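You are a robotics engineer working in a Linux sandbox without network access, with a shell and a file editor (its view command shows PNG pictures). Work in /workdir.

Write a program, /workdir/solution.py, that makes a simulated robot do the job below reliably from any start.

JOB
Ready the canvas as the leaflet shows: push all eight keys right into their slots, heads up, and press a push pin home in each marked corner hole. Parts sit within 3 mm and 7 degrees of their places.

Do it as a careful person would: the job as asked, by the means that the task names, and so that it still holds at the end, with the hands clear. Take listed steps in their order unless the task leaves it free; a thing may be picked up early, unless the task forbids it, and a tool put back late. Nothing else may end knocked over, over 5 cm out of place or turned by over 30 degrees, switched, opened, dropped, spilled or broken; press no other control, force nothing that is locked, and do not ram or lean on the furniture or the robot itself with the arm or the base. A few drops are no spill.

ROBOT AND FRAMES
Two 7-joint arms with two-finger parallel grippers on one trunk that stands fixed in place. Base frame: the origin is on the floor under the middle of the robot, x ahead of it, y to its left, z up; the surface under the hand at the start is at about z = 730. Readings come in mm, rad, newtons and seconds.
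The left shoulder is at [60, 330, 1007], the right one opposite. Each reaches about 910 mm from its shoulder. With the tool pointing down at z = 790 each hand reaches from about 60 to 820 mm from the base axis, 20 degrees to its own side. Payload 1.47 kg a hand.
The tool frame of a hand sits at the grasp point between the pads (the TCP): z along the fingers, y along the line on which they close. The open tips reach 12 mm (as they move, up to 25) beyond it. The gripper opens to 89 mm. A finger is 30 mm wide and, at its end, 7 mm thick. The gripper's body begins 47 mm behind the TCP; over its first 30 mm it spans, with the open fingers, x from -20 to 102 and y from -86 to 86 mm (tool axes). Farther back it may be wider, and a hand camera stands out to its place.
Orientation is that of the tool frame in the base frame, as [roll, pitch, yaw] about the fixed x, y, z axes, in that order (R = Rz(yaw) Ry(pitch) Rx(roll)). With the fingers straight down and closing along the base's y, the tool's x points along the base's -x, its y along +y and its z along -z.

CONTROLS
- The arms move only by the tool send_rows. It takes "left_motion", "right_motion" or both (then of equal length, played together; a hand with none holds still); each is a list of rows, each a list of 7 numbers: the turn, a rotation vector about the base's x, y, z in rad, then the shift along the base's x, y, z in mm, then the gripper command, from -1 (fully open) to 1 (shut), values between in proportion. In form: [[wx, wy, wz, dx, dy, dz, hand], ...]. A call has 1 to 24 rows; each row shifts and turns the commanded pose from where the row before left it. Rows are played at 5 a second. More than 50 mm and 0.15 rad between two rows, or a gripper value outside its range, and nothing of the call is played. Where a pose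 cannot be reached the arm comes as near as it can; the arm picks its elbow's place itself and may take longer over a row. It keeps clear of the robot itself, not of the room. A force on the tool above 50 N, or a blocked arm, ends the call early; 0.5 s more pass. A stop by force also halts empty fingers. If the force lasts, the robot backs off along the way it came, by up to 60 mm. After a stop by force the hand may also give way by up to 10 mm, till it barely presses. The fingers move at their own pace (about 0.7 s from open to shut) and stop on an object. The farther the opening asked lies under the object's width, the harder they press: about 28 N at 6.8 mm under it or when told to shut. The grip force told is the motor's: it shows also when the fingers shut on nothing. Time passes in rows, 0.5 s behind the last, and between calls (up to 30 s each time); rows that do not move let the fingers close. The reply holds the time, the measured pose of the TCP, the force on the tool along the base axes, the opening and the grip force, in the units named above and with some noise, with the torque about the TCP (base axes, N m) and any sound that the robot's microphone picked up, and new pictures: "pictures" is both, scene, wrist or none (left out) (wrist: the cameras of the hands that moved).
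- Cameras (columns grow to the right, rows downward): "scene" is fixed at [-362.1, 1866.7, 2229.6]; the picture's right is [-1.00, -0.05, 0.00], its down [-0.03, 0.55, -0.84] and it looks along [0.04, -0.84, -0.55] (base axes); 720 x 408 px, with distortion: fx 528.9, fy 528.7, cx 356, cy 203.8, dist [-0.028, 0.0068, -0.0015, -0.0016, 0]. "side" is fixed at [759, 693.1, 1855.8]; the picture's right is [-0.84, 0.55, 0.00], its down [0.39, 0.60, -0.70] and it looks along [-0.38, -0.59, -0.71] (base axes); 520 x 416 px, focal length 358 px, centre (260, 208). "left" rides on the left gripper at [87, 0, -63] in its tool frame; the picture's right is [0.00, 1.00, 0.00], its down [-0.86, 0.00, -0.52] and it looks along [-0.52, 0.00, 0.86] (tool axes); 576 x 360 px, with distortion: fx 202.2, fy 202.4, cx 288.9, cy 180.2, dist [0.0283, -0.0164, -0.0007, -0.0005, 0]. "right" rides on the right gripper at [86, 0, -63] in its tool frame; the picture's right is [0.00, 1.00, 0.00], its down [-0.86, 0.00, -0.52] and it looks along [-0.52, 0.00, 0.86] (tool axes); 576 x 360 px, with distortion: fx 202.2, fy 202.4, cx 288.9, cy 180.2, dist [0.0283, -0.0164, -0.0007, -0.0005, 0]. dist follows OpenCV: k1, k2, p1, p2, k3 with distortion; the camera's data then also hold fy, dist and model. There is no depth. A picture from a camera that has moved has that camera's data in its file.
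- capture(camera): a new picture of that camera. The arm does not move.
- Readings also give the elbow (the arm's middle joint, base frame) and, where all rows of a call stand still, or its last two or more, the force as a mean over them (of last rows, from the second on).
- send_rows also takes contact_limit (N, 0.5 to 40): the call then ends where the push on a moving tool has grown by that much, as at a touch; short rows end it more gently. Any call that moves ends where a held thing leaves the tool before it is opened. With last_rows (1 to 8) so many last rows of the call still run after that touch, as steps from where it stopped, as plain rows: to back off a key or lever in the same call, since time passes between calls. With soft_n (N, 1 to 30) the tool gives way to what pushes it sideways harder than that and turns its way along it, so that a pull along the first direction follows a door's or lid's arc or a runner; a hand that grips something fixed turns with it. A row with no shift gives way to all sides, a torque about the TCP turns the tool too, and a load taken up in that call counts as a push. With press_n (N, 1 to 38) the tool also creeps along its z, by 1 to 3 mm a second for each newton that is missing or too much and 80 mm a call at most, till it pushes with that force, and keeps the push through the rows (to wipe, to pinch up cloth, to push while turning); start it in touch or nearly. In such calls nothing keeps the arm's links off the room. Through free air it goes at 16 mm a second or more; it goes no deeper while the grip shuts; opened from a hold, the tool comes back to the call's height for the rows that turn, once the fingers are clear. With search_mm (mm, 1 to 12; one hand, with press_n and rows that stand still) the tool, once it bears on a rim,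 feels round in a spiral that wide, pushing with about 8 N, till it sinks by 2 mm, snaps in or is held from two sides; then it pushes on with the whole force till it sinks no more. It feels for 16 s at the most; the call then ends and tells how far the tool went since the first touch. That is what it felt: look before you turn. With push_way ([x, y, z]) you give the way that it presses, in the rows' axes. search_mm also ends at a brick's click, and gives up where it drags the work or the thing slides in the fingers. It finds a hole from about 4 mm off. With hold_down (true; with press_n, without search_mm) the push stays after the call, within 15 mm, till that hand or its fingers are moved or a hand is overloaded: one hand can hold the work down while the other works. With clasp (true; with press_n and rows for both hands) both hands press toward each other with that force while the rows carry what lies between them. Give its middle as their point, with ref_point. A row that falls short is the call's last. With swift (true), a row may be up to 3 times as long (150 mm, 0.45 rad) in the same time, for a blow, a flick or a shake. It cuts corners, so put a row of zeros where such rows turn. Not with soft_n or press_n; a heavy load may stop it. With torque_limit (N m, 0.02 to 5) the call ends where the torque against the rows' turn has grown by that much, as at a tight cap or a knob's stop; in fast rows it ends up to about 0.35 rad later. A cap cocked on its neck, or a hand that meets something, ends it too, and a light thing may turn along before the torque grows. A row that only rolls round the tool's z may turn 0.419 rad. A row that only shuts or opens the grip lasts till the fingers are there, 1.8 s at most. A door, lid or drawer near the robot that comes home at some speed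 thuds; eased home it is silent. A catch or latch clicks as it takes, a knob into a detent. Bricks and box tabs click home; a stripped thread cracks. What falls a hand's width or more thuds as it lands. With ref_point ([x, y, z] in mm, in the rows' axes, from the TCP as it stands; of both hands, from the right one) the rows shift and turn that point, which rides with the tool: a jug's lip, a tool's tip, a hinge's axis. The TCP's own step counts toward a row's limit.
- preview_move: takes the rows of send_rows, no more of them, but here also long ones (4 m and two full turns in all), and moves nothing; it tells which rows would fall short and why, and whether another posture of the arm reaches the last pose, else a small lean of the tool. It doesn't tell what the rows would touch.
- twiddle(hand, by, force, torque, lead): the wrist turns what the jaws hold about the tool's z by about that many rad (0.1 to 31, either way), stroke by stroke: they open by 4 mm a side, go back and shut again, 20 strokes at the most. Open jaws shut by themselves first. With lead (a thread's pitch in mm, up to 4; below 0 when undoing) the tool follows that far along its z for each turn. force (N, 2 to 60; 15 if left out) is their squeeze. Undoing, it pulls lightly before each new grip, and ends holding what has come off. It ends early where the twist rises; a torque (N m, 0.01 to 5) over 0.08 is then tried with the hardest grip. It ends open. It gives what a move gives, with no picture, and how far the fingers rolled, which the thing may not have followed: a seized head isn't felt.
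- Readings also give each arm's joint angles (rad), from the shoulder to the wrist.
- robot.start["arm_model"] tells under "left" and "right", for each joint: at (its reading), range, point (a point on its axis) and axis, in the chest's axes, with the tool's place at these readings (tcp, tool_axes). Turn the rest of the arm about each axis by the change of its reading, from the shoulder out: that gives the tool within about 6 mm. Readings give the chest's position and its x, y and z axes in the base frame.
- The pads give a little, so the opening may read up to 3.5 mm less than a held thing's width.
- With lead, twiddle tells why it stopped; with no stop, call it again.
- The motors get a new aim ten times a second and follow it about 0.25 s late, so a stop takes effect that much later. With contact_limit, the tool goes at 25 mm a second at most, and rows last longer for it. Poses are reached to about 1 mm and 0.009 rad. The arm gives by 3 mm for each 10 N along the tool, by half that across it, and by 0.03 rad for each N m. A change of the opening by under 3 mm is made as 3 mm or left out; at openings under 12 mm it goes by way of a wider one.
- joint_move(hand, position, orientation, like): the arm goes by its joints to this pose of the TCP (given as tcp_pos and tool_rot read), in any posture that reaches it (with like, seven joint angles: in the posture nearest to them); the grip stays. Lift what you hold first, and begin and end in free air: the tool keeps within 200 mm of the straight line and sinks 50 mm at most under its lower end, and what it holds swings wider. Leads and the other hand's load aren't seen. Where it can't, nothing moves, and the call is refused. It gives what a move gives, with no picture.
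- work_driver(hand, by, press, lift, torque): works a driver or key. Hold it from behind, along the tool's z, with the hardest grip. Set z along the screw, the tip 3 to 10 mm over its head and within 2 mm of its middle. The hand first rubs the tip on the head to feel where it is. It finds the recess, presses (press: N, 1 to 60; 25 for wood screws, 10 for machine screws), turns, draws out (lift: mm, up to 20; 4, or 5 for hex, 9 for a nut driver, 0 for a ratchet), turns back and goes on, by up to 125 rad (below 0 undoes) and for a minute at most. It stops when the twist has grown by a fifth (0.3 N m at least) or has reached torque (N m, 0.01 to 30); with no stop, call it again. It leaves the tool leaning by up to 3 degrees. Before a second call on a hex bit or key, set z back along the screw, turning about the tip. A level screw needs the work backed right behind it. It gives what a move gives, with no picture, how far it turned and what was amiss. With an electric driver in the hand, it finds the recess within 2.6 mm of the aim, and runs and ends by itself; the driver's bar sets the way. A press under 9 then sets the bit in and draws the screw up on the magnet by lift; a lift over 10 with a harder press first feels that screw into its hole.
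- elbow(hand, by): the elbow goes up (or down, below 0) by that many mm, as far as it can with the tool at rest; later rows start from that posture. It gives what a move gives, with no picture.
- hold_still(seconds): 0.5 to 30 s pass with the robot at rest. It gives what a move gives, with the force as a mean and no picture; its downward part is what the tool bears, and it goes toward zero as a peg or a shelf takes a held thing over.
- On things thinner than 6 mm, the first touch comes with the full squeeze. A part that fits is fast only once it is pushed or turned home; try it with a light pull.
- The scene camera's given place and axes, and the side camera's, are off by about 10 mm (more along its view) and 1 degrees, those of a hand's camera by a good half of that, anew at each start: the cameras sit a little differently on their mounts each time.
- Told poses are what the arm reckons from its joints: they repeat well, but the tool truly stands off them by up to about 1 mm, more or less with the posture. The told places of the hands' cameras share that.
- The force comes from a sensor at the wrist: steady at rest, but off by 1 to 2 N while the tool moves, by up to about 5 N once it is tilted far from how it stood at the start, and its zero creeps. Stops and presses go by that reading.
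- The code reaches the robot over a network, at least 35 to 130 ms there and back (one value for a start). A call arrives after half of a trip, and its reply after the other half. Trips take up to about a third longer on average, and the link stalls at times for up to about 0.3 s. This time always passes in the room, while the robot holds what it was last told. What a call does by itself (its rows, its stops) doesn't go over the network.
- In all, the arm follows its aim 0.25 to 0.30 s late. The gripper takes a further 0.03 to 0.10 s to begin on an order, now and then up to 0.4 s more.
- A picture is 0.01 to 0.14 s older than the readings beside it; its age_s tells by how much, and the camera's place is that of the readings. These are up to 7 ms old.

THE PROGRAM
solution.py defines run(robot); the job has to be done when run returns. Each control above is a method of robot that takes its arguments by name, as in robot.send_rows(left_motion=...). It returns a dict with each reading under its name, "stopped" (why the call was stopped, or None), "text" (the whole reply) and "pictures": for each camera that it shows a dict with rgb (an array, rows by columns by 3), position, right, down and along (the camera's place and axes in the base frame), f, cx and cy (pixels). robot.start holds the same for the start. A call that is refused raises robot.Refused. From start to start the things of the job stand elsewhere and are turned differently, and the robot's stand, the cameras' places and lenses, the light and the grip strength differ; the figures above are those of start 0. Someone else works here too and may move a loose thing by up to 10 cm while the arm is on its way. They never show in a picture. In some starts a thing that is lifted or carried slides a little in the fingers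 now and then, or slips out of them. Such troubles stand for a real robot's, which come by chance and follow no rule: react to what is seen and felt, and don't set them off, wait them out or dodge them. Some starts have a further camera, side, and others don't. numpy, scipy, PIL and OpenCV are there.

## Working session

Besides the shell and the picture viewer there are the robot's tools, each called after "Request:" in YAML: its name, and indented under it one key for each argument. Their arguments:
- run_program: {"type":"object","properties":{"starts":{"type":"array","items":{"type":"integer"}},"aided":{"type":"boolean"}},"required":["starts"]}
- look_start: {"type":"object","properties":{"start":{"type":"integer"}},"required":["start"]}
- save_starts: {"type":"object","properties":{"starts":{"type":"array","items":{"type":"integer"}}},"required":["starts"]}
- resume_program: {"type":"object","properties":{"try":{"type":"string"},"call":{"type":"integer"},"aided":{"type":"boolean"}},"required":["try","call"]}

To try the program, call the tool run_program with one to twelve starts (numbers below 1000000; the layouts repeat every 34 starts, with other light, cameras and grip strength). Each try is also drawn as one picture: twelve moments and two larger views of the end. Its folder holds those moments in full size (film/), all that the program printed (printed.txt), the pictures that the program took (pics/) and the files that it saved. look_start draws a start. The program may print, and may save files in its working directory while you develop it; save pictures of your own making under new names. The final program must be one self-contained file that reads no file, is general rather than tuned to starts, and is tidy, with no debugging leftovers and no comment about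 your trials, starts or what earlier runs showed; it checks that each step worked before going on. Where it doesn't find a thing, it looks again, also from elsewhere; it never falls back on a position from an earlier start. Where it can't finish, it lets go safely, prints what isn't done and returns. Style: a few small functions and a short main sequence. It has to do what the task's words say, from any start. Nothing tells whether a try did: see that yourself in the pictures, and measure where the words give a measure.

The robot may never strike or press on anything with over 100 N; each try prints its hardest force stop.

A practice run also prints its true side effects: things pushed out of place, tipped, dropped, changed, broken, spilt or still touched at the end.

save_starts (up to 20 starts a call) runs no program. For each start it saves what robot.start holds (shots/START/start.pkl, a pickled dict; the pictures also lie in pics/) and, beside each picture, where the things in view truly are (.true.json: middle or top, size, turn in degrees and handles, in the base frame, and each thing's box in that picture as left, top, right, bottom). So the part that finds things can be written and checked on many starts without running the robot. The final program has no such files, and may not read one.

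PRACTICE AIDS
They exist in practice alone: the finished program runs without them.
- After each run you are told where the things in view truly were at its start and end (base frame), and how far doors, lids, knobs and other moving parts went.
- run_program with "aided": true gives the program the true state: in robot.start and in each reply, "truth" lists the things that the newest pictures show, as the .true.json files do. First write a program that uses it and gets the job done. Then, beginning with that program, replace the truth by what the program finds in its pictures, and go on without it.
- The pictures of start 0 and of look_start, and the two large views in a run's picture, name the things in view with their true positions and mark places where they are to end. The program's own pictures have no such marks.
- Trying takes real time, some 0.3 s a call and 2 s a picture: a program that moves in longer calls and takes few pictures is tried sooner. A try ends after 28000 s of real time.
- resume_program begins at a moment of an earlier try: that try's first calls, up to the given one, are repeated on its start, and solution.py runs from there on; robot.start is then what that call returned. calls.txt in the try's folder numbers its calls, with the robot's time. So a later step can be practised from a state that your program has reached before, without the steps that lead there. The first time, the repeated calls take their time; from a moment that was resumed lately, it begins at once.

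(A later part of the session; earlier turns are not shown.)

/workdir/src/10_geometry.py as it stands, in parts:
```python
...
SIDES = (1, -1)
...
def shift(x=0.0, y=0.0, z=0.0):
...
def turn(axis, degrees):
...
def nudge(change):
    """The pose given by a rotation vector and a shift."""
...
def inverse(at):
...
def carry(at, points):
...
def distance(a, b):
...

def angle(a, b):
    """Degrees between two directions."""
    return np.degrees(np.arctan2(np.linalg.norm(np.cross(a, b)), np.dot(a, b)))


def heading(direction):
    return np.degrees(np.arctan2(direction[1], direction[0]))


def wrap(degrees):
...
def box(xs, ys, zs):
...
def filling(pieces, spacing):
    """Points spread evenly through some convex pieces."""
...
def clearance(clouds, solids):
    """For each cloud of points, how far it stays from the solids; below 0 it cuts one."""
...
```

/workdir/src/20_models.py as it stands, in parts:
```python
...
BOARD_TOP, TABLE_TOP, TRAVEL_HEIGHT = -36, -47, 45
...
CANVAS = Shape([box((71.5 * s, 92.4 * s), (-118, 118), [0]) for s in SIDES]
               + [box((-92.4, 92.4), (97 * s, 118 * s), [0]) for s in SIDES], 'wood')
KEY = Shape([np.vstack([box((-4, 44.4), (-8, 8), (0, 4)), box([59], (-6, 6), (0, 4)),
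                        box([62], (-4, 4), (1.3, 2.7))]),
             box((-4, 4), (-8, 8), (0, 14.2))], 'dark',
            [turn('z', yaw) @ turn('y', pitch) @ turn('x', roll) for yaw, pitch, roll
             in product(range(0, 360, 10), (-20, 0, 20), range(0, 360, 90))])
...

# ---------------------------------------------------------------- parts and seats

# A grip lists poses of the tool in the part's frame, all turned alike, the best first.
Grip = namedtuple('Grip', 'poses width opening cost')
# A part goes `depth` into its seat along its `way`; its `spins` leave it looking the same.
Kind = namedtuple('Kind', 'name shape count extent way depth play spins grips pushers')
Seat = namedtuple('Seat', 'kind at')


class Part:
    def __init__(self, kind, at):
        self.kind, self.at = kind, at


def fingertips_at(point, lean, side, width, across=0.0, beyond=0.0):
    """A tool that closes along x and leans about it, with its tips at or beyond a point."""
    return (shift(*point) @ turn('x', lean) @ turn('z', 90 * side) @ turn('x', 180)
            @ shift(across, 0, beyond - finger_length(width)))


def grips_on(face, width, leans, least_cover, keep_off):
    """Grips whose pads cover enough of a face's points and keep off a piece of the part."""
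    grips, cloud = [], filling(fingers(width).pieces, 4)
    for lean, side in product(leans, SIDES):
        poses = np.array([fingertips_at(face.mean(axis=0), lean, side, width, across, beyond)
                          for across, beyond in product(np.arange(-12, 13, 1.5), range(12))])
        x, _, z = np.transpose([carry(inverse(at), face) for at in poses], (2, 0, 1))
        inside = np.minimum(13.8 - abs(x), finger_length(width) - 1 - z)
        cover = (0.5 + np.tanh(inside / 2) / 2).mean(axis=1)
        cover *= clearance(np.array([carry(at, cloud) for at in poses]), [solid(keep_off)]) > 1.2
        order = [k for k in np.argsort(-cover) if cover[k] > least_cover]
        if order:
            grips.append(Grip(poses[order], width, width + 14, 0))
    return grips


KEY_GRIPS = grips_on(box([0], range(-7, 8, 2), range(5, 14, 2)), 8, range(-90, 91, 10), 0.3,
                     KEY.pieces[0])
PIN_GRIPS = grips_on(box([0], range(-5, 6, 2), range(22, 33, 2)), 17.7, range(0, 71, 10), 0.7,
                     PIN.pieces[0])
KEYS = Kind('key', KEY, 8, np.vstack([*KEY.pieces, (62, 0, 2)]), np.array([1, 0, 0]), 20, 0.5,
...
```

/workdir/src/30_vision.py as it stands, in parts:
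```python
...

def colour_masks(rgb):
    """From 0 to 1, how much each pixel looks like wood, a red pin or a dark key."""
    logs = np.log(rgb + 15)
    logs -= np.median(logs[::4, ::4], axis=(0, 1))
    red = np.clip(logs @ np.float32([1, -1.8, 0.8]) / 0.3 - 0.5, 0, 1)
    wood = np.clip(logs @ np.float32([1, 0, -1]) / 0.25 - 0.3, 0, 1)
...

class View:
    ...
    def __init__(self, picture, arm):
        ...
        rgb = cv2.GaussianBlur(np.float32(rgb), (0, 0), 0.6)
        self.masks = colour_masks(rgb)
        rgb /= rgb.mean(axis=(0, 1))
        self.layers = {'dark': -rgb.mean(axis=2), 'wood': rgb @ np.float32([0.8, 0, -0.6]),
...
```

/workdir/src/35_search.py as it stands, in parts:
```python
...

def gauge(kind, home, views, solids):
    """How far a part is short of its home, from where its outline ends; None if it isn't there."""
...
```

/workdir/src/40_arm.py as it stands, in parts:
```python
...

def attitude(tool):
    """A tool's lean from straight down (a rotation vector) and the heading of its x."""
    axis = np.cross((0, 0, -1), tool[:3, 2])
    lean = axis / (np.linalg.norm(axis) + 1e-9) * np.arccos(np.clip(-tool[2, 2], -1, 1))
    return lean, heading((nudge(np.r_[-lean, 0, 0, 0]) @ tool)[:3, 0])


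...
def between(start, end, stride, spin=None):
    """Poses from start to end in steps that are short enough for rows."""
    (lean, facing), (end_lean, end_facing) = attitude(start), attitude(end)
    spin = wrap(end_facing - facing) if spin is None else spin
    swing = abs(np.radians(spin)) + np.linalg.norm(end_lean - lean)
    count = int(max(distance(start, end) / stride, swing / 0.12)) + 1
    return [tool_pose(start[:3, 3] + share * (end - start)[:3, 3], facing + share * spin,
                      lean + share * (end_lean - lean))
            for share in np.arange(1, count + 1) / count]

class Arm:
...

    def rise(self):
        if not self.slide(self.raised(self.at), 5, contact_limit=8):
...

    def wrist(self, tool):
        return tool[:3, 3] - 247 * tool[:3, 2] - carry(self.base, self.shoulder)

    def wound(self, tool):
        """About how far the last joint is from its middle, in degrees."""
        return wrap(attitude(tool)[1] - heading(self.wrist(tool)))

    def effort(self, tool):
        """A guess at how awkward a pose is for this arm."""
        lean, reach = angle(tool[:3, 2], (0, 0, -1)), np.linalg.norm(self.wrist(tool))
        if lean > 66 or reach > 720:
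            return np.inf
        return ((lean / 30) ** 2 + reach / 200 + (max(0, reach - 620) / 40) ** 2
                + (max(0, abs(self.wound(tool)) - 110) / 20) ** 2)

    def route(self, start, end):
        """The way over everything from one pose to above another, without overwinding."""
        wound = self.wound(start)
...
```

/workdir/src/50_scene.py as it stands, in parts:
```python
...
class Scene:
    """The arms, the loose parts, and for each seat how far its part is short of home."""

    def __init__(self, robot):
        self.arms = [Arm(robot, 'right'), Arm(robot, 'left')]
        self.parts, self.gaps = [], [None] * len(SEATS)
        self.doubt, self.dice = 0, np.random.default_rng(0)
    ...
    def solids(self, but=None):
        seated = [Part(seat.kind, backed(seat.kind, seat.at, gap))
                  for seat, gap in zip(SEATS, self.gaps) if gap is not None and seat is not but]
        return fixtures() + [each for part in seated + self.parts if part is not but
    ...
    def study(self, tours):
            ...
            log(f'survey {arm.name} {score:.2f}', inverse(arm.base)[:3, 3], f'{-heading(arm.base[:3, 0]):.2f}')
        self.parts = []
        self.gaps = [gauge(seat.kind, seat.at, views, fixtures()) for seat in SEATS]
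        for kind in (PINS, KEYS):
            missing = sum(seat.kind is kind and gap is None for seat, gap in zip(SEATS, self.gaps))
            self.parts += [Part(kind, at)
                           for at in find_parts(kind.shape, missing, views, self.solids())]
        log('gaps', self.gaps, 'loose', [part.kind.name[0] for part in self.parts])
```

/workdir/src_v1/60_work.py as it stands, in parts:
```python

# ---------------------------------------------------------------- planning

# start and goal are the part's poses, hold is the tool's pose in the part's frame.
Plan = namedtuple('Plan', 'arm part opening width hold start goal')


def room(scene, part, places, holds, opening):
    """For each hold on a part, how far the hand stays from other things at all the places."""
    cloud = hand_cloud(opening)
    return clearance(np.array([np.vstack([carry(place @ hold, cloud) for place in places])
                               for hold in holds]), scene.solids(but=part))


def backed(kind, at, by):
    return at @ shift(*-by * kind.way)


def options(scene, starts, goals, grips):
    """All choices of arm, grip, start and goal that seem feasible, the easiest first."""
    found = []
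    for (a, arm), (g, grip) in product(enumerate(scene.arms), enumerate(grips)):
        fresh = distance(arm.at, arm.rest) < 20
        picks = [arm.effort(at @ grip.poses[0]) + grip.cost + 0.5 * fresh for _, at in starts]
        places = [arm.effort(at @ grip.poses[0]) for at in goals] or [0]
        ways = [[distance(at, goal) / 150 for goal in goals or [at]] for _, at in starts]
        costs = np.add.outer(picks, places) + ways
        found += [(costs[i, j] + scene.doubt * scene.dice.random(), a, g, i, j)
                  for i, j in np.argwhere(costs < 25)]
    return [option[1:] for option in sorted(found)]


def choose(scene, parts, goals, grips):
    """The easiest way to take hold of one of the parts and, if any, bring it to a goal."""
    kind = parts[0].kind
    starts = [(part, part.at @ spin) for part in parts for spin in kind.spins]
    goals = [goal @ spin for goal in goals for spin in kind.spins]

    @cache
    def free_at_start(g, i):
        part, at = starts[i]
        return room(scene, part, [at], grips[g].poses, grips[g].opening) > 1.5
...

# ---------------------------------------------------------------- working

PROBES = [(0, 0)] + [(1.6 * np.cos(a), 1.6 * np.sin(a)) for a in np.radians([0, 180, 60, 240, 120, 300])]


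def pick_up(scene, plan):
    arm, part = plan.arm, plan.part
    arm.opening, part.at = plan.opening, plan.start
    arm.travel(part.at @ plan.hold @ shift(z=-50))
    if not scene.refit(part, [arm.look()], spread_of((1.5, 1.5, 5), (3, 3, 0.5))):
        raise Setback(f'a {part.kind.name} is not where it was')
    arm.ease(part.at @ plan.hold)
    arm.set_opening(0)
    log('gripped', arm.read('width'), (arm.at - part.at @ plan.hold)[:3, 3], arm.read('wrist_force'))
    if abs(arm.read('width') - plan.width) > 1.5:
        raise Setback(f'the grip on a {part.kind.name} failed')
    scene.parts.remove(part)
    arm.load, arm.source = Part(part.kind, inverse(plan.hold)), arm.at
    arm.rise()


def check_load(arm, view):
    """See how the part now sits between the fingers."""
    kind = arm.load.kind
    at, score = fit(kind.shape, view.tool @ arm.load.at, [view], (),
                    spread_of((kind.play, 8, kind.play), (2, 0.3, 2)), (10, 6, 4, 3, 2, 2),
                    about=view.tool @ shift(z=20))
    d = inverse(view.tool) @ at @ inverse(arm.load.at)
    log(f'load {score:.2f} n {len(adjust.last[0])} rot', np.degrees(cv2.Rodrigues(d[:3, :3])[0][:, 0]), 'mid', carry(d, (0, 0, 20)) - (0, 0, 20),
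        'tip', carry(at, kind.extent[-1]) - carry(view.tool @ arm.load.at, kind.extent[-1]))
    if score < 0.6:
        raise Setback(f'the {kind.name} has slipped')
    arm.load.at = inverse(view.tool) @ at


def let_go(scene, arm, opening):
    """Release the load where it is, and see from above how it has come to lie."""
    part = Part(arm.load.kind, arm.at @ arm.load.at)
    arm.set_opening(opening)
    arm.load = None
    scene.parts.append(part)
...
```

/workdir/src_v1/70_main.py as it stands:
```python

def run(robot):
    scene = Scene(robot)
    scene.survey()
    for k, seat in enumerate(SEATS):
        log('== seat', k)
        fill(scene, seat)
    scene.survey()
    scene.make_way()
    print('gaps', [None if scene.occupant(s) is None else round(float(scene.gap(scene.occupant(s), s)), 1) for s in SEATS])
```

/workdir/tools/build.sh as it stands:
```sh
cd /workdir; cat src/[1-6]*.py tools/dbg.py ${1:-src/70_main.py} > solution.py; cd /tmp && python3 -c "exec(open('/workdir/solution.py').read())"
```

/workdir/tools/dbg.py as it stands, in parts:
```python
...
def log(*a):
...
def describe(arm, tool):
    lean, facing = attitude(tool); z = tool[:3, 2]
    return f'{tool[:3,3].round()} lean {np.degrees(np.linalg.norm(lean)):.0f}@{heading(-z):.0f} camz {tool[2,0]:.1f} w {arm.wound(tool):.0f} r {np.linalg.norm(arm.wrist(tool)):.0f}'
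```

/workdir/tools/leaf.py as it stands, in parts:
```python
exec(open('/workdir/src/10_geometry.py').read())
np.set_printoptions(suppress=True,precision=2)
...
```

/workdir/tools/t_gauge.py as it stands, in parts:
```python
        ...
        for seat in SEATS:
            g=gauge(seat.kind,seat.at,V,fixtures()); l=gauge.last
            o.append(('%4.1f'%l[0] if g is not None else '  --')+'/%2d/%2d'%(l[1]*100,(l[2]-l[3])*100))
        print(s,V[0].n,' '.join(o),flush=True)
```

View /workdir/view/a.png

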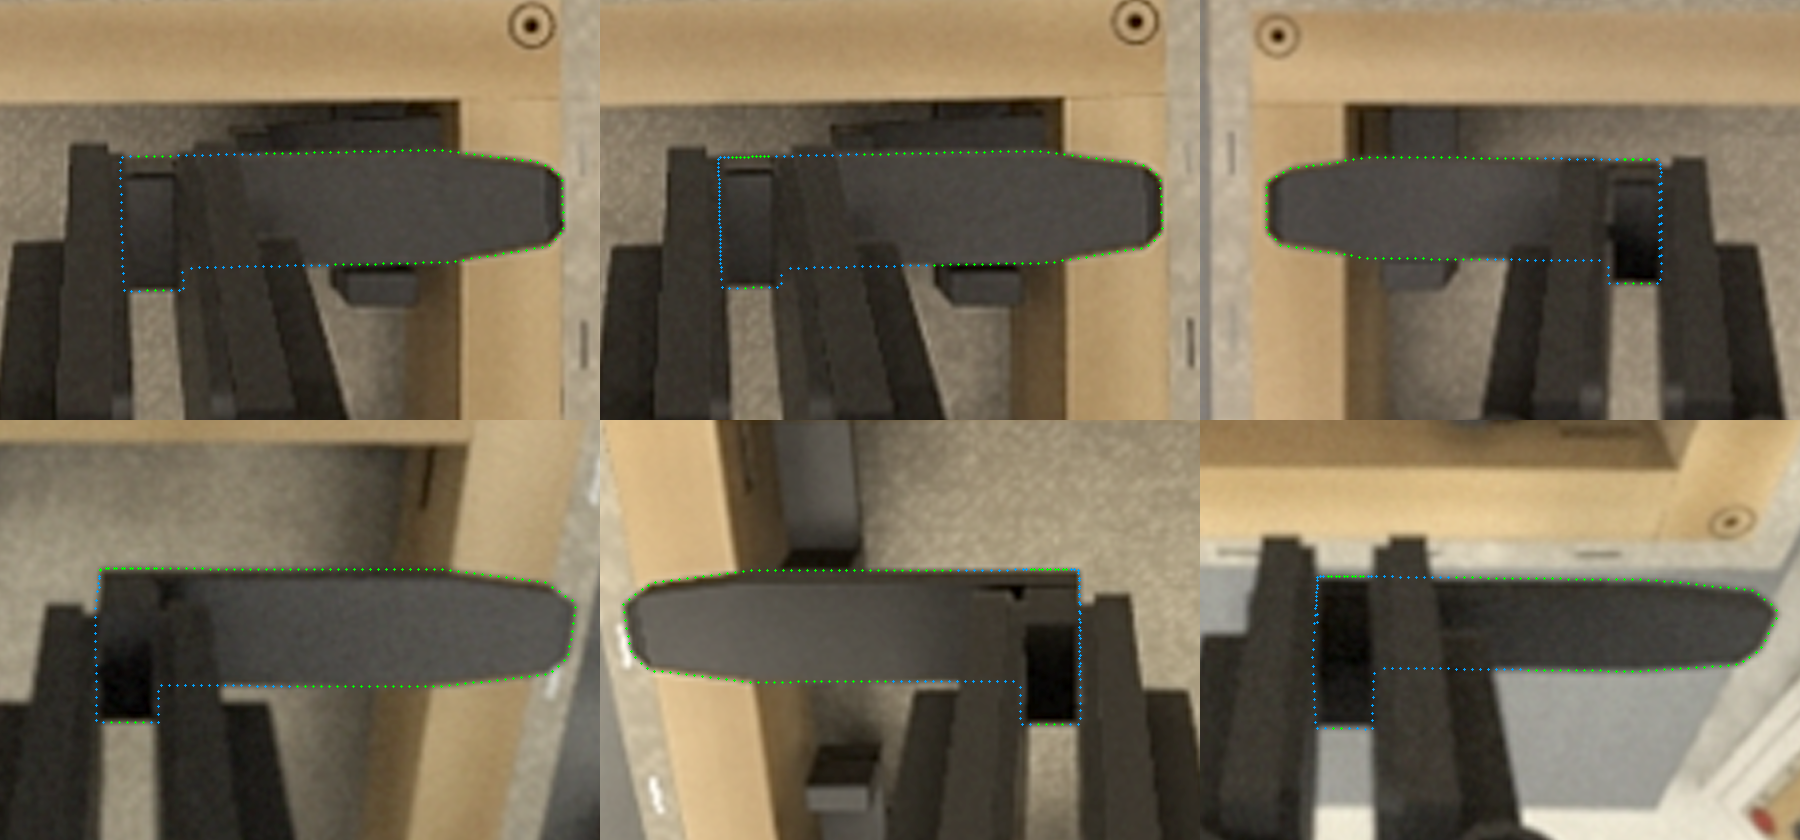

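```bash
cd /workdir && python3 - <<'EOF'
p='src/10_geometry.py'; s=open(p).read()
s=s.replace('''def heading(direction):
    return np.degrees(np.arctan2(direction[1], direction[0]))''','''def heading(direction):
    return np.degrees(np.arctan2(direction[..., 1], direction[..., 0]))''')
s=s.replace('''def angle(a, b):
    """Degrees between two directions."""
    return np.degrees(np.arctan2(np.linalg.norm(np.cross(a, b)), np.dot(a, b)))


''','')
open(p,'w').write(s)

p='src/20_models.py'; s=open(p).read()
s=s[:s.index('# ---------------------------------------------------------------- parts and seats')]+'''# ---------------------------------------------------------------- parts and seats

# A grip lists poses of the tool in the part's frame, all turned alike, the best first.
Grip = namedtuple('Grip', 'poses width opening')


class Part:
    def __init__(self, kind, at):
        self.kind, self.at = kind, at


class Seat:
    """A slot or hole; `gap` is how far the part in it is short of home, None while it is empty."""

    def __init__(self, name, kind, at):
        self.name, self.kind, self.at, self.gap, self.failures = name, kind, at, None, 0

    @property
    def done(self):
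        return self.gap is not None and self.gap < 2


def fingertips_at(frame, lean, side, width, across=0.0, beyond=0.0):
    """A tool that closes along a frame's x and leans about it, its tips at or beyond the origin."""
    return (frame @ turn('x', lean) @ turn('z', 90 * side) @ turn('x', 180)
            @ shift(across, 0, beyond - finger_length(width)))


def grips_on(frame, width, size, leans, least_cover, keep_off=(), room=14):
    """Grips whose pads cover enough of a face in a frame, and keep off other pieces of the part."""
    face = carry(frame, box([0], *(np.linspace(-side / 2, side / 2, 7) for side in size)))
    grips, cloud = [], filling(fingers(width).pieces, 4)
    for lean, side in product(leans, SIDES):
        poses = np.array([fingertips_at(frame, lean, side, width, across, beyond)
                          for across, beyond in product(np.arange(-12, 13, 2), range(11))])
        x, _, z = np.transpose([carry(inverse(at), face) for at in poses], (2, 0, 1))
        inside = np.minimum(13.8 - abs(x), finger_length(width) - 1 - z)
        cover = (0.5 + np.tanh(inside / 2) / 2).mean(axis=1)
        cover *= clearance(np.array([carry(at, cloud) for at in poses]), map(solid, keep_off)) > 1.2
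        order = [k for k in np.argsort(-cover) if cover[k] > least_cover]
        if order:
            grips.append(Grip(poses[order], width, width + room))
    return grips


def rests(shape, attitudes):
    """Poses in which a part touches the board beside the canvas."""
    lows = [carry(at, np.vstack(shape.pieces))[:, 2].min() for at in attitudes]
    return [shift(x, 235 * side, BOARD_TOP - low) @ at
            for (at, low), x, side in product(zip(attitudes, lows), (-90, -30, 30), SIDES)]


class Key:
    """A key is carried by its head. It goes `depth` along its `way` and is pushed with `force`.

    `spins` leave it looking the same, `tint` sets its colour off from the canvas's, and `play`
    is how far the pads let it twist. If it lies badly it is taken by a spare grip and laid on a
    rest: flat if possible, else so that it topples over to lie flat.
    """
    name, shape, extent = 'key', KEY, np.vstack(KEY.pieces)
    way, depth, force = np.array([1, 0, 0]), 20, 9
    spins, tint, play = [np.eye(4)], (-1, 0, 1), 0.5
    grips = grips_on(shift(z=9), 8, (14, 8), range(-30, 31, 10), 0.3, KEY.pieces[:1])
    pushers = [Grip(shift(x=-11.3) @ grip.poses, 0, 0) for grip in grips]
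    spare_grips = (grips_on(shift(z=9), 8, (14, 8), range(-90, 91, 15), 0.3, KEY.pieces[:1])
                   + grips_on(shift(30, 0, 2) @ turn('z', 90), 16, (10, 3), range(0, 360, 15), 0.7))
    rests = [rests(KEY, [turn('z', yaw) @ tilt for yaw, tilt in product((0, 90, 180, 270), tilts)])
             for tilts in ([np.eye(4)], [turn('x', 40), turn('x', -40), turn('y', -50)])]


class Pin:
    """A pin is carried by its cap; otherwise as for a key."""
    name, shape, extent = 'pin', PIN, np.vstack([*PIN.pieces, (0, 0, -12)])
    way, depth, force = np.array([0, 0, -1]), 12, 24
    spins, tint, play = [turn('z', a) for a in range(0, 360, 15)], (0.3, -0.5, 0.2), 3
    grips = grips_on(shift(z=27), 17.7, (10, 10), range(0, 81, 10), 0.7, PIN.pieces[:1])
    pushers = [Grip(fingertips_at(shift(z=26.6), lean, side, 0, side * min(lean, 15))[None], 0, 0)
               for lean, side in product((0, 15, 25, 35), SIDES)]
    spare_grips = (grips_on(shift(z=27), 17.7, (4, 4), range(0, 181, 20), 0.6, PIN.pieces[:1], 10)
                   + grips_on(shift(z=1), 22, (4, 4), range(0, 181, 20), 0.6, (), 10))
    rests = [rests(PIN, [turn('z', yaw) @ turn('x', tilt) @ turn('z', spin)
                         for yaw, tilt, spin in product((60, 90, 120), tilts, (0, 180))])
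             for tilts in ([95], [55, 130])]


def backed(kind, at, by):
    """A part's pose, drawn back against its way."""
    return at @ shift(*-by * kind.way)


def seats():
    """The slots and holes, in the leaflet's order."""
    corners = [(x, y, f'{ahead} {side}') for (y, side), (x, ahead)
               in product(zip(SIDES, ('left', 'right')), zip(SIDES, ('far', 'near')))]
    return ([Seat(f'lower {name} slot', Key, shift(29.5 * x, 84 * y, -20.8) @ turn('z', 90 - 90 * x))
             for x, y, name in corners]
            + [Seat(f'upper {name} slot', Key, shift(58.5 * x, 55 * y, -14) @ turn('z', 90 * y))
               for x, y, name in corners]
            + [Seat(f'{name} hole', Pin, shift(86.5 * x, 112 * y, 0)) for x, y, name in corners])
'''
open(p,'w').write(s)

p='src/30_vision.py'; s=open(p).read()
s=s.replace('''def colour_masks(rgb):
    """From 0 to 1, how much each pixel looks like wood, a red pin or a dark key."""
    logs = np.log(rgb + 15)
    logs -= np.median(logs[::4, ::4], axis=(0, 1))
''','''def colour_masks(logs):
    """From 0 to 1, how much each pixel looks like wood, a red pin or a dark key."""
    logs = logs - np.median(logs[::4, ::4], axis=(0, 1))
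''')
s=s.replace("        self.masks = colour_masks(rgb)\n","        self.logs = np.log(rgb + 15)\n        self.masks = colour_masks(self.logs)\n")
open(p,'w').write(s)

p='src/35_search.py'; s=open(p).read()
s=s[:s.index('def gauge')]+'''def gauge(kind, home, views, unseen):
    """How far a part is short of its home, from where its outline ends; None if it is absent.

    `unseen` is the answer if no view shows the part's rear end from the side.
    """
    gaps, layers, tints = np.arange(-6, kind.depth + 2, 0.25), [], []
    for view in views:
        in_camera = inverse(view.camera) @ home
        points, pixels, normals = outline(kind.shape, view, in_camera)
        tracks = carry(in_camera, points[:, None] - gaps[:, None] * kind.way)
        drift = view.project(carry(in_camera, points - kind.way)) - pixels
        rear = (((drift * normals).sum(axis=1) > 0.4) & view.shows(tracks)[:, 8:40].all(axis=1)
                & (points @ kind.way < (kind.extent @ kind.way).min() + 3)
                & in_sight(view, carry(in_camera, points), fixtures()))
        layers += [*sample(view.layers[kind.shape.layer], view.project(tracks))[rear]]
        tints += [*sample(view.logs @ np.float32(kind.tint), view.project(tracks))[rear]]
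    if len(layers) < 4:
        gauge.last = 0, 0, 0, len(layers)
        return unseen
    fall = -gaussian_filter1d(np.mean(layers, axis=0), 2, order=1)
    end, tint = 10 + fall[10:-10].argmax(), np.mean(tints, axis=0)
    gauge.last = gaps[end], fall[end] * 4, tint[end - 10] - tint[end + 10], len(layers)
    return gaps[end] if tint[end - 10] - tint[end + 10] > 0.06 else None
'''
open(p,'w').write(s)

p='src/40_arm.py'; s=open(p).read()
s=s.replace('''def attitude(tool):
    """A tool's lean from straight down (a rotation vector) and the heading of its x."""
    axis = np.cross((0, 0, -1), tool[:3, 2])
    lean = axis / (np.linalg.norm(axis) + 1e-9) * np.arccos(np.clip(-tool[2, 2], -1, 1))
    return lean, heading((nudge(np.r_[-lean, 0, 0, 0]) @ tool)[:3, 0])
''','''def lean_of(tool):
    """A tool's lean from straight down, as a rotation vector."""
    axis = np.cross((0, 0, -1), tool[:3, 2])
    return axis / (np.linalg.norm(axis) + 1e-9) * np.arccos(np.clip(-tool[2, 2], -1, 1))


def facing_of(tool):
    """The heading that a tool's x would have without its lean."""
    return heading(tool[..., :2, 0] + tool[..., 1::-1, 1] * (-1, 1))
''')
s=s.replace('''    (lean, facing), (end_lean, end_facing) = attitude(start), attitude(end)
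    spin = wrap(end_facing - facing) if spin is None else spin
    swing = abs(np.radians(spin)) + np.linalg.norm(end_lean - lean)
    count = int(max(distance(start, end) / stride, swing / 0.12)) + 1
    return [tool_pose(start[:3, 3] + share * (end - start)[:3, 3], facing + share * spin,
                      lean + share * (end_lean - lean))
''','''    facing, tilt = facing_of(start), lean_of(end) - lean_of(start)
    spin = wrap(facing_of(end) - facing) if spin is None else spin
    swing = abs(np.radians(spin)) + np.linalg.norm(tilt)
    count = int(max(distance(start, end) / stride, swing / 0.12)) + 1
    return [tool_pose(start[:3, 3] + share * (end - start)[:3, 3], facing + share * spin,
                      lean_of(start) + share * tilt)
''')
a=s.index('    def wrist('); b=s.index('    def route(')
s=s[:a]+'''    def wrist(self, tool):
        return tool[..., :3, 3] - 247 * tool[..., :3, 2] - carry(self.base, self.shoulder)

    def wound(self, tool):
        """About how far the last joint is from its middle, in degrees."""
        return wrap(facing_of(tool) - heading(self.wrist(tool)))

    def effort(self, tools):
        """A guess at how awkward each of some poses is for this arm."""
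        lean = np.degrees(np.arccos(np.clip(-tools[:, 2, 2], -1, 1)))
        reach = np.linalg.norm(self.wrist(tools), axis=1)
        effort = ((lean / 30) ** 2 + 10 * tools[:, 2, 1] ** 2 + reach / 200
                  + (np.maximum(0, reach - 620) / 40) ** 2
                  + (np.maximum(0, abs(self.wound(tools)) - 110) / 20) ** 2)
        return np.where((lean < 81) & (reach < 720) & (abs(tools[:, 2, 1]) < 0.55), effort, np.inf)

'''+s[b:]
s=s.replace('''    def rise(self):''','''    def press(self, way, force, rows, **options):
        self.follow([self.at] * rows, press_n=force, push_way=(way @ self.base[:3, :3]).tolist(),
                    **options)

    def rise(self):''')
open(p,'w').write(s)

p='src/50_scene.py'; s=open(p).read()
s=s.replace('''    """The arms, the loose parts, and for each seat how far its part is short of home."""''','''    """The arms, and what is known of the seats and the loose parts."""''')
s=s.replace("self.parts, self.gaps = [], [None] * len(SEATS)","self.seats, self.parts = seats(), []")
s=s.replace('''        seated = [Part(seat.kind, backed(seat.kind, seat.at, gap))
                  for seat, gap in zip(SEATS, self.gaps) if gap is not None and seat is not but]''','''        seated = [Part(seat.kind, backed(seat.kind, seat.at, seat.gap))
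                  for seat in self.seats if seat.gap is not None and seat is not but]''')
s=s[:s.index("        self.parts = []\n")]+'''        self.parts = []
        for seat in self.seats:
            seat.gap = gauge(seat.kind, seat.at, views, seat.gap)
        for kind in (Pin, Key):
            missing = sum(seat.kind is kind and seat.gap is None for seat in self.seats)
            self.parts += [Part(kind, at)
                           for at in find_parts(kind.shape, missing, views, self.solids())]
        log('gaps', *[seat.gap for seat in self.seats], 'loose', ''.join(part.kind.name[0] for part in self.parts))

    def refit(self, part, view):
        """Locate a loose part afresh, near where it is thought to lie."""
        at, score = fit(part.kind.shape, part.at, [view], self.solids(but=part),
                        spread_of((1.5, 1.5, 5), (3, 3, 0.5)))
        log(f'v{view.n} refit {part.kind.name} {score:.2f}', (at - part.at)[:3, 3])
        if score < 0.6:
            raise Setback(f'a {part.kind.name} is not where it was')
        part.at = at


def canvas_in(view):
    """The canvas's pose as a close view shows it, free of the errors in the arm's reckoning."""
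    at, score = fit(CANVAS, np.eye(4), [view], (), spread_of((0.1, 0.1, 0.4), (2, 2, 0.6)))
    log(f'v{view.n} canvas {score:.2f}', at[:3, 3], f'{heading(at[:3,0]):.2f}')
    if score < 0.45:
        raise Setback('the canvas is not where it was')
    return at
'''
open(p,'w').write(s)

open('src/55_plan.py','w').write('''

# ---------------------------------------------------------------- planning

# start and goal are the part's poses, hold is the tool's pose in the part's frame.
Plan = namedtuple('Plan', 'arm part grip hold start goal')


def room(solids, places, holds, opening):
    """For each hold on a part, how far the hand stays from the solids at all the places."""
    tools = np.float32(np.array(places) @ np.array(holds)[:, None])
    clouds = np.float32(hand_cloud(opening)) @ tools[..., :3, :3].swapaxes(-1, -2)
    return clearance(clouds + tools[..., None, :3, 3], solids).min(axis=1)


def options(scene, arms, grips, starts, goals):
    """The choices of arm, grip, start and goal that seem feasible, by number, the easiest first."""
    ways = np.linalg.norm((starts[:, None] - goals)[..., :3, 3], axis=-1) / 150
    costs = np.array([[np.add.outer(arm.effort(starts @ grip.poses[0]),
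                                    arm.effort(goals @ grip.poses[0]))
                       + ways + 0.5 * (distance(arm.at, arm.rest) < 20) for grip in grips]
                      for arm in arms])
    costs += scene.doubt * scene.dice.random(costs.shape[:3])[..., None]
    return np.argwhere(costs < 25)[costs[costs < 25].argsort()].tolist()


def choose(scene, parts, grips, goals, lead=0, arms=None):
    """The easiest way to take one of some parts to a goal, coming from `lead` before it."""
    kind, arms = parts[0].kind, arms or scene.arms
    starts = np.array([part.at @ spin for part in parts for spin in kind.spins])
    owners = [part for part in parts for _ in kind.spins]
    solids = cache(scene.solids)

    @cache
    def free_at_start(g, i):
        return room(solids(owners[i]), [starts[i]], grips[g].poses, grips[g].opening) > 1.5

    @cache
    def free_at_goal(g, j):
        places = [goals[j], backed(kind, goals[j], lead)]
        return room(solids(), places, grips[g].poses, grips[g].opening) > (3 if lead else 1.5)

    far_starts, far_goals = set(), set()
    for a, g, i, j in options(scene, arms, grips, starts, np.array(goals)):
        if (a, g, i) in far_starts or (a, g, j) in far_goals or not free_at_start(g, i).any():
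            continue
        holds = grips[g].poses[free_at_start(g, i) & free_at_goal(g, j)]
        if not len(holds):
            continue
        scene.make_way(arms[a])
        if not arms[a].reaches(starts[i] @ holds[0]):
            far_starts.add((a, g, i)); log('   no start', describe(arms[a], starts[i] @ holds[0]), arms[a].why[20:130])
        elif not arms[a].reaches(starts[i] @ holds[0], goals[j] @ holds[0]):
            far_goals.add((a, g, j)); log('   no goal', describe(arms[a], goals[j] @ holds[0]), arms[a].why[20:130])
        else:
            log('PLAN', arms[a].name, kind.name, grips[g].width, describe(arms[a], starts[i] @ holds[0]), '->', describe(arms[a], goals[j] @ holds[0]))
            return Plan(arms[a], owners[i], grips[g], holds[0], starts[i], goals[j])
        if len(far_starts) + len(far_goals) > 40:
            break


def choose_rest(scene, parts, grips, arms=None):
    """The easiest way to lay one of some parts on a free spot of the board."""
    for goals in parts[0].kind.rests:
        free = [goal for goal in goals
                if all(distance(goal, part.at) > 70 for part in scene.parts if part not in parts)]
        plan = free and choose(scene, parts, grips, free, arms=arms)
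        if plan:
            return plan
''')

open('src/60_work.py','w').write('''

# ---------------------------------------------------------------- working

def pick_up(scene, plan):
    arm, part = plan.arm, plan.part
    arm.opening, part.at = plan.grip.opening, plan.start
    arm.travel(part.at @ plan.hold @ shift(z=-50))
    scene.refit(part, arm.look())
    arm.travel(part.at @ plan.hold)
    arm.ease(part.at @ plan.hold)
    arm.set_opening(0)
    log('gripped', arm.read('width'), (arm.at - part.at @ plan.hold)[:3, 3], arm.read('wrist_force'))
    if abs(arm.read('width') - plan.grip.width) > 1.5:
        raise Setback(f'the grip on a {part.kind.name} failed')
    scene.parts.remove(part)
    arm.load = Part(part.kind, inverse(plan.hold))
    arm.rise()


def check_load(arm, view):
    """See how the part now sits between the fingers."""
    kind = arm.load.kind
    at, score = fit(kind.shape, view.tool @ arm.load.at, [view], (),
                    spread_of((kind.play, 4, kind.play), (2, 0.3, 2)), (10, 6, 4, 3, 2, 2),
                    about=view.tool @ shift(z=20))
    d = inverse(view.tool) @ at @ inverse(arm.load.at)
    log(f'load {score:.2f} n {len(adjust.last[0])} rot', np.degrees(cv2.Rodrigues(d[:3, :3])[0][:, 0]), 'mid', carry(d, (0, 0, 20)) - (0, 0, 20))
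    if score < 0.3:
        raise Setback(f'the {kind.name} has slipped')
    arm.load.at = inverse(view.tool) @ at


def let_go(arm, opening):
    arm.set_opening(opening)
    arm.load = None
    arm.rise()


def lay_down(plan):
    """Lower the held part until it touches the board, and let it go."""
    arm, hold = plan.arm, inverse(plan.arm.load.at)
    arm.travel(plan.goal @ hold)
    arm.ease(shift(z=4) @ plan.goal @ hold)
    arm.slide(shift(z=-3) @ plan.goal @ hold, 1, contact_limit=2)
    part = Part(arm.load.kind, arm.at @ arm.load.at)
    log('laid', (part.at - plan.goal)[:3, 3], arm.read('wrist_force'))
    let_go(arm, plan.grip.opening)
    return part


def felt_gap(kind, home, at):
    return -(inverse(home) @ at)[:3, 3] @ kind.way


def push_in(arm, kind, home):
    """Push the held part toward its home, feeling for the way in; how far it stays short."""
    way = home[:3, :3] @ kind.way
    def report(tag): log(tag, (inverse(home) @ arm.at @ arm.load.at)[:3, 3], arm.read('wrist_force'), arm.read('width'), (arm.reading['stopped'] or '')[:150], told(arm))
    arm.slide(backed(kind, home, -2) @ inverse(arm.load.at), 1.5, contact_limit=4)
    report('touch')
    if felt_gap(kind, home, arm.at @ arm.load.at) > kind.depth - 6:
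        arm.press(way, 9, 4, search_mm=4)
        report('search')
    if 1 < felt_gap(kind, home, arm.at @ arm.load.at) < kind.depth - 4:
        arm.press(way, 9, 10, soft_n=1)
        report('press')
        arm.press(way, 1, 5, soft_n=1)
        report('unload')
    return felt_gap(kind, home, arm.at @ arm.load.at)


def insert(scene, plan, seat):
    """Bring the held part before its seat as a close view shows the two, and push it in."""
    arm, kind, lead = plan.arm, seat.kind, seat.kind.depth + 4
    for _ in range(3):
        arm.travel(backed(kind, plan.goal, lead) @ inverse(arm.load.at))
        view = arm.look()
        home = canvas_in(view) @ plan.goal
        check_load(arm, view)
        hold, places = inverse(arm.load.at), [backed(kind, plan.goal, by) for by in (lead, 2)]
        if room(scene.solids(), places, [hold], plan.grip.opening)[0] < 0.5:
            raise Setback(f'the {kind.name} has slipped too far')
        arm.travel(backed(kind, home, lead) @ hold)
        arm.ease(backed(kind, home, lead) @ hold)
        gap = push_in(arm, kind, home)
        if gap < kind.depth - 4:
            let_go(arm, plan.grip.opening)
            return inspect(arm, seat, gap)
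        arm.slide(shift(*(gap - lead) * home[:3, :3] @ kind.way) @ arm.at, 3, contact_limit=12)
        arm.rise()
    raise Setback(f'the {kind.name} does not go in')


def inspect(arm, seat, felt):
    view = arm.look()
    seat.gap = gauge(seat.kind, canvas_in(view) @ seat.at, [view], felt)
    log(f'gap {seat.gap} felt {felt:.1f}', np.array(gauge.last))
    if seat.gap is None:
        raise Setback(f'the {seat.kind.name} is not in its seat')


def press_home(scene, seat):
    """Press a part the rest of its way with shut fingers, giving way to all sides."""
    kind, gap, seat.gap = seat.kind, seat.gap, None
    ready = backed(kind, seat.at, gap + 5)
    plan = choose(scene, [Part(kind, ready)], kind.pushers, [seat.at @ spin for spin in kind.spins])
    seat.gap = gap
    if not plan:
        raise Setback(f'the {kind.name} cannot be pressed')
    arm, way = plan.arm, seat.at[:3, :3] @ kind.way
    arm.opening = 0
    arm.travel(plan.start @ plan.hold)
    canvas = canvas_in(arm.look())
    arm.travel(canvas @ plan.start @ plan.hold)
    arm.ease(canvas @ plan.start @ plan.hold)
    for force, rows in ((8, 6), (kind.force, 10), (1, 6)):
        arm.press(way, force, rows, soft_n=1)
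        log('press', force, (inverse(canvas @ seat.at) @ arm.at @ inverse(plan.hold))[:3, 3], arm.read('wrist_force'), arm.reading['stopped'] or '', told(arm))
    felt = felt_gap(kind, canvas @ seat.at, arm.at @ inverse(plan.hold))
    arm.slide(shift(*-6 * way) @ arm.at)
    arm.rise()
    arm.set_opening(45)
    inspect(arm, seat, felt)


def supply(scene, seat):
    """Put a loose part into a seat; if none lies well for that, lay one better first."""
    kind, goals = seat.kind, [seat.at @ spin for spin in seat.kind.spins]
    for _ in range(2):
        parts = [part for part in scene.parts if part.kind is kind]
        if not parts:
            raise Setback(f'no loose {kind.name} is to be seen')
        plan = choose(scene, parts, kind.grips, goals, kind.depth + 4)
        if plan:
            pick_up(scene, plan)
            return insert(scene, plan, seat)
        plan = choose_rest(scene, parts, kind.spare_grips)
        if not plan:
            break
        pick_up(scene, plan)
        scene.parts.append(lay_down(plan))
        scene.refit(scene.parts[-1], plan.arm.look())
    raise Setback(f'no {kind.name} can be taken to the {seat.name}')


def fill(scene, seat):
    log('==', seat.name)
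    seat.failures += 1
    if seat.gap is None:
        supply(scene, seat)
    if not seat.done:
        press_home(scene, seat)
    if not seat.done:
        raise Setback(f'the {seat.kind.name} in the {seat.name} is not home')


def recover(scene):
    """Lay down what a hand still holds, and lift the hands clear."""
    for arm in scene.arms:
        opening = round(arm.read('width')) + 12
        if arm.load and arm.read('width') > 4:
            with suppress(Setback, arm.robot.Refused):
                arm.rise()
                plan = choose_rest(scene, [Part(arm.load.kind, arm.at @ arm.load.at)],
                                   [Grip(inverse(arm.load.at)[None], None, opening)], [arm])
                if plan:
                    lay_down(plan)
        if arm.opening == 0:
            arm.set_opening(opening)
        arm.load = None
        arm.slide(arm.raised(arm.at))
''')

open('src/70_main.py','w').write('''

def run(robot):
    scene = Scene(robot)
    for _ in range(ROUNDS):
        try:
            scene.survey()
            todo = [seat for seat in scene.seats if not seat.done and seat.failures < 5]
            if not todo:
                break
            for seat in todo:
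                fill(scene, seat)
        except (Setback, robot.Refused) as reason:
            print(f'Looking again: {reason}.'); log('SETBACK', reason)
            scene.doubt += 1
            recover(scene)
    scene.make_way()
    for seat in scene.seats:
        if not seat.done:
            print(f'Not done: the {seat.kind.name} in the {seat.name}.')
ROUNDS = 5
''')
p='tools/dbg.py'; s=open(p).read()
s=s.replace("lean, facing = attitude(tool); z","lean = lean_of(tool); z")
s+='''
def told(arm):
    return [l[:200] for l in arm.reading['text'].split('\\n') if l and not l.startswith(('left', 'right', 'clock', 'chest', 'head', 'stopped'))]
_init = Scene.__init__
def _saving_init(self, robot):
    if _LOG: pickle.dump(robot.start, open('start.pkl', 'wb'))
    _init(self, robot)
Scene.__init__ = _saving_init
'''
open(p,'w').write(s)
p='tools/t_gauge.py'; s=open(p).read()
s=s.replace("for seat in SEATS","for seat in sc.seats").replace("V,fixtures())","V,None)").replace("(l[2]-l[3])*100","l[2]*100").replace("S[::2]","S[::4]")
open(p,'w').write(s)
EOF
time bash tools/build.sh; python3 tools/t_gauge.py 102 109 34 36 37 40 43 47 52 55 56 61 63 64 69 72 76 78 80 82 83 84 85 87 91 92
```

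```text
102 000   --/ 1/ 0   --/ 0/ 0   --/ 1/ 0   --/ 0/ 0   --/ 0/ 0   --/ 0/ 0   --/ 0/ 0   --/ 1/ 0   --/ 0/ 0   --/ 1/ 0   --/ 0/ 0   --/ 0/ 0
102 049   --/ 7/ 5 -1.2/13/11   --/10/ 5 -1.2/14/11   --/ 0/ 0   --/ 2/ 0   --/ 0/ 0   --/ 2/ 0   --/ 0/ 0   --/ 1/ 0   --/ 0/ 0   --/ 1/ 0
102 091   --/ 9/ 4 -1.0/14/12   --/10/ 5 -0.2/12/12   --/ 0/ 0   --/ 3/ 0  0.0/ 6/19   --/ 3/ 0   --/ 0/ 0   --/ 0/ 0   --/ 0/ 0   --/ 1/ 0
102 132   --/ 8/ 4 -1.2/12/12   --/ 9/ 5 -0.5/12/11   --/ 1/ 0   --/ 2/ 0  0.2/ 8/21   --/26/ 4   --/ 0/ 0   --/ 1/ 0   --/ 1/ 0   --/ 1/ 0
102 174   --/ 6/ 5 -1.0/12/13   --/ 9/ 5 -0.8/11/12  1.5/ 6/18   --/16/ 2  0.8/ 6/21   --/25/ 5   --/ 0/ 0   --/ 1/ 0   --/ 1/ 0   --/ 1/ 0
102 218   --/ 7/ 5 -1.0/13/12   --/10/ 3 -0.5/11/12  0.5/ 7/18   --/18/ 2  0.8/ 6/21   --/28/ 5  0.2/23/24   --/ 1/ 0   --/ 1/ 0   --/ 1/ 0
102 250   --/ 7/ 4 -1.2/13/11   --/ 8/ 4 -0.5/10/12  0.0/ 6/19   --/19/ 1  0.5/ 5/20   --/29/ 4  0.0/26/24   --/ 0/ 0   --/ 1/ 0   --/ 1/ 0
102 282   --/ 7/ 4 -1.0/12/11   --/ 9/ 4 -0.5/11/12  0.8/ 6/20   --/20/ 2  0.8/ 5/21   --/25/ 4  0.5/21/22   --/ 0/ 0   --/ 1/ 0   --/ 1/ 0
102 314   --/ 8/ 5 -1.0/12/11   --/ 8/ 4 -0.8/13/11  0.5/ 7/18   --/23/ 2 -0.5/ 6/22   --/28/ 4  0.2/26/24   --/ 1/ 0   --/ 1/ 0   --/ 1/ 0
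109 000   --/ 0/ 0   --/ 0/ 0   --/ 0/ 0   --/ 0/ 0   --/ 0/ 0   --/ 0/ 0   --/ 0/ 0   --/ 1/ 0   --/ 0/ 0   --/ 1/ 0   --/ 0/ 0   --/ 0/ 0
109 043  0.5/ 5/ 8 -0.5/ 9/ 9   --/ 1/ 0   --/ 0/ 0   --/ 0/ 0   --/ 1/ 0   --/ 0/ 0   --/ 1/ 0   --/ 0/ 0   --/ 0/ 0   --/ 0/ 0   --/ 0/ 0
109 084  0.2/ 6/ 7 -1.0/10/10   --/ 7/ 5   --/ 0/ 0   --/ 0/ 0   --/ 1/ 0   --/ 0/ 0   --/ 0/ 0   --/ 0/ 0   --/ 0/ 0   --/ 0/ 0   --/ 0/ 0
109 120  0.2/ 5/ 8 -1.0/10/10  0.8/ 7/ 6 -1.2/ 8/11   --/ 0/ 0   --/ 1/ 0   --/ 0/ 0   --/ 1/ 0   --/ 0/ 0   --/ 0/ 0   --/ 0/ 0   --/ 0/ 0
109 155  0.2/ 5/ 8 -1.0/10/10  0.8/ 7/ 6 -1.0/ 8/11   --/ 0/ 0   --/ 1/ 0   --/ 0/ 0   --/20/ 2   --/ 0/ 0   --/ 0/ 0   --/ 0/ 0   --/ 0/ 0
109 190 -0.2/ 6/ 8 -1.0/10/10  1.0/ 7/ 6 -1.5/ 9/12 -0.8/ 7/17   --/ 1/ 0   --/ 0/ 0   --/18/ 3   --/ 0/ 0   --/ 0/ 0   --/ 0/ 0   --/ 0/ 0
109 222  0.5/ 5/ 7 -0.8/10/10   --/ 7/ 4 -1.5/ 8/11 -1.0/ 7/18   --/ 1/ 0   --/ 0/ 0   --/18/ 3   --/ 0/ 0   --/ 0/ 0   --/ 0/ 0   --/ 0/ 0
109 262  0.5/ 5/ 7 -1.0/10/10   --/ 7/ 5 -1.0/ 8/12 -1.0/ 7/17   --/ 1/ 0   --/ 0/ 0   --/18/ 2   --/ 0/ 0   --/ 0/ 0   --/ 0/ 0   --/ 0/ 0
109 310  0.2/ 5/ 6 -0.8/10/10   --/ 7/ 5 -1.0/ 7/11 -1.0/ 6/18   --/ 1/ 0   --/ 0/ 0   --/18/ 3   --/ 0/ 0   --/ 0/ 0  0.5/15/19   --/ 0/ 0
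34 0.p   --/ 0/ 0   --/ 0/ 0   --/ 0/ 0   --/ 0/ 0   --/ 0/ 0   --/ 1/ 0   --/ 0/ 0   --/ 0/ 0   --/ 0/ 0   --/ 0/ 0   --/ 0/ 0   --/ 0/ 0
36 0.p   --/ 0/ 0   --/ 0/ 0   --/ 0/ 0   --/ 0/ 0   --/ 0/ 0   --/ 1/ 0   --/ 0/ 0   --/ 1/ 0   --/ 0/ 0   --/ 0/ 0   --/ 0/ 0   --/ 0/ 0
37 0.p   --/ 0/ 0   --/ 0/ 0   --/ 0/ 0   --/ 0/ 0   --/ 0/ 0   --/ 1/ 0   --/ 0/ 0   --/ 0/ 0   --/ 0/ 0   --/ 0/ 0   --/ 0/ 0   --/ 0/ 0
40 0.p   --/ 0/ 0   --/ 0/ 0   --/ 1/ 0   --/ 0/ 0   --/ 0/ 0   --/ 1/ 0   --/ 0/ 0   --/ 1/ 0   --/ 2/ 0   --/ 0/ 0   --/ 0/ 0   --/ 0/ 0
43 0.p   --/ 1/ 0   --/ 0/ 0   --/ 0/ 0   --/ 0/ 0   --/ 0/ 0   --/ 1/ 0   --/ 0/ 0   --/ 1/ 0   --/ 0/ 0   --/ 0/ 0   --/ 0/ 0   --/ 1/ 0
47 0.p   --/ 0/ 0   --/ 0/ 0   --/ 0/ 0   --/ 0/ 0   --/ 0/ 0   --/ 1/ 0   --/ 0/ 0   --/ 1/ 0   --/ 1/ 0   --/ 0/ 0   --/ 2/ 0   --/ 0/ 0
52 0.p   --/ 0/ 0   --/ 0/ 0   --/ 0/ 0   --/ 0/ 0   --/ 0/ 0   --/ 0/ 0   --/ 0/ 0   --/ 0/ 0   --/ 2/ 0   --/ 0/ 0   --/ 0/ 0   --/ 0/ 0
55 0.p   --/ 0/ 0   --/ 0/ 0   --/ 0/ 0   --/ 0/ 0   --/ 0/ 0   --/ 1/ 0   --/ 0/ 0   --/ 1/ 0   --/ 1/ 0   --/ 0/ 0   --/ 1/ 0   --/ 0/ 0
56 0.p   --/ 0/ 0   --/ 0/ 0   --/ 0/ 0   --/ 0/ 0   --/ 0/ 0   --/ 1/ 0   --/ 0/ 0   --/ 1/ 0   --/ 2/ 0   --/ 0/ 0   --/ 2/ 0   --/ 0/ 0
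61 0.p   --/ 0/ 0   --/ 0/ 0   --/ 0/ 0   --/ 0/ 0   --/ 0/ 0   --/ 1/ 0   --/ 0/ 0   --/ 0/ 0   --/ 1/ 0   --/ 0/ 0   --/ 2/ 0   --/ 0/ 0
63 0.p   --/ 0/ 0   --/ 0/ 0   --/ 0/ 0   --/ 0/ 0   --/ 0/ 0   --/ 1/ 0   --/ 0/ 0   --/ 1/ 0   --/ 0/ 0   --/ 0/ 0   --/ 0/ 0   --/ 0/ 0
64 0.p   --/ 0/ 0   --/ 0/ 0   --/ 1/ 0   --/ 0/ 0   --/ 0/ 0   --/ 1/ 0   --/ 0/ 0   --/ 0/ 0   --/ 0/ 0   --/ 0/ 0   --/ 0/ 0   --/ 0/ 0
69 000   --/ 0/ 0   --/ 0/ 0   --/ 0/ 0   --/ 0/ 0   --/ 0/ 0   --/ 0/ 0   --/ 0/ 0   --/ 0/ 0   --/ 1/ 0   --/ 1/ 0   --/ 1/ 0   --/ 0/ 0
72 000   --/ 0/ 0   --/ 0/ 0   --/ 0/ 0   --/ 0/ 0   --/ 0/ 0   --/ 0/ 0   --/ 0/ 0   --/ 0/ 0   --/ 0/ 0   --/ 0/ 0   --/ 1/ 0   --/ 0/ 0
76 000   --/ 0/ 0   --/ 0/ 0   --/ 1/ 0   --/ 0/ 0   --/ 0/ 0   --/ 0/ 0   --/ 0/ 0   --/ 0/ 0   --/ 1/ 0   --/ 0/ 0   --/ 0/ 0   --/ 0/ 0
78 000   --/ 0/ 0   --/ 0/ 0   --/ 0/ 0   --/ 0/ 0   --/ 0/ 0   --/ 0/ 0   --/ 0/ 0   --/ 0/ 0   --/ 1/ 0   --/ 1/ 0   --/ 0/ 0   --/ 1/ 0
80 000   --/ 0/ 0   --/ 0/ 0   --/ 0/ 0   --/ 0/ 0   --/ 0/ 0   --/ 1/ 0   --/ 0/ 0   --/ 1/ 0   --/ 0/ 0   --/ 0/ 0   --/ 1/ 0   --/ 0/ 0
82 000   --/ 1/ 0   --/ 0/ 0   --/ 1/ 0   --/ 0/ 0   --/ 0/ 0   --/ 0/ 0   --/ 0/ 0   --/ 0/ 0   --/ 0/ 0   --/ 0/ 0   --/ 0/ 0   --/ 0/ 0
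83 000   --/ 0/ 0   --/ 0/ 0   --/ 0/ 0   --/ 0/ 0   --/ 0/ 0   --/ 0/ 0   --/ 0/ 0   --/ 0/ 0   --/ 0/ 0   --/ 0/ 0   --/ 1/ 0   --/ 0/ 0
84 000   --/ 0/ 0   --/ 0/ 0   --/ 0/ 0   --/ 0/ 0   --/ 0/ 0   --/ 0/ 0   --/ 0/ 0   --/ 0/ 0   --/ 0/ 0   --/ 0/ 0   --/ 1/ 0   --/ 0/ 0
85 000   --/ 0/ 0   --/ 0/ 0   --/ 0/ 0   --/ 0/ 0   --/ 0/ 0   --/ 1/ 0   --/ 0/ 0   --/ 1/ 0   --/ 1/ 0   --/ 1/ 0   --/ 0/ 0   --/ 0/ 0
87 000   --/ 0/ 0   --/ 0/ 0   --/ 1/ 0   --/ 0/ 0   --/ 0/ 0   --/ 0/ 0   --/ 0/ 0   --/ 0/ 0   --/ 0/ 0   --/ 0/ 0   --/ 0/ 0   --/ 0/ 0
91 000   --/ 0/ 0   --/ 0/ 0   --/ 1/ 0   --/ 0/ 0   --/ 0/ 0   --/ 0/ 0   --/ 0/ 0   --/ 0/ 0   --/ 0/ 0   --/ 0/ 0   --/ 0/ 0   --/ 0/ 0
92 000   --/ 0/ 0   --/ 0/ 0   --/ 0/ 0   --/ 0/ 0   --/ 0/ 0   --/ 0/ 0   --/ 0/ 0   --/ 0/ 0   --/ 0/ 0   --/ 0/ 0   --/ 0/ 0   --/ 0/ 0
real	0m2.318s
user	0m3.526s
sys	0m0.084s
```

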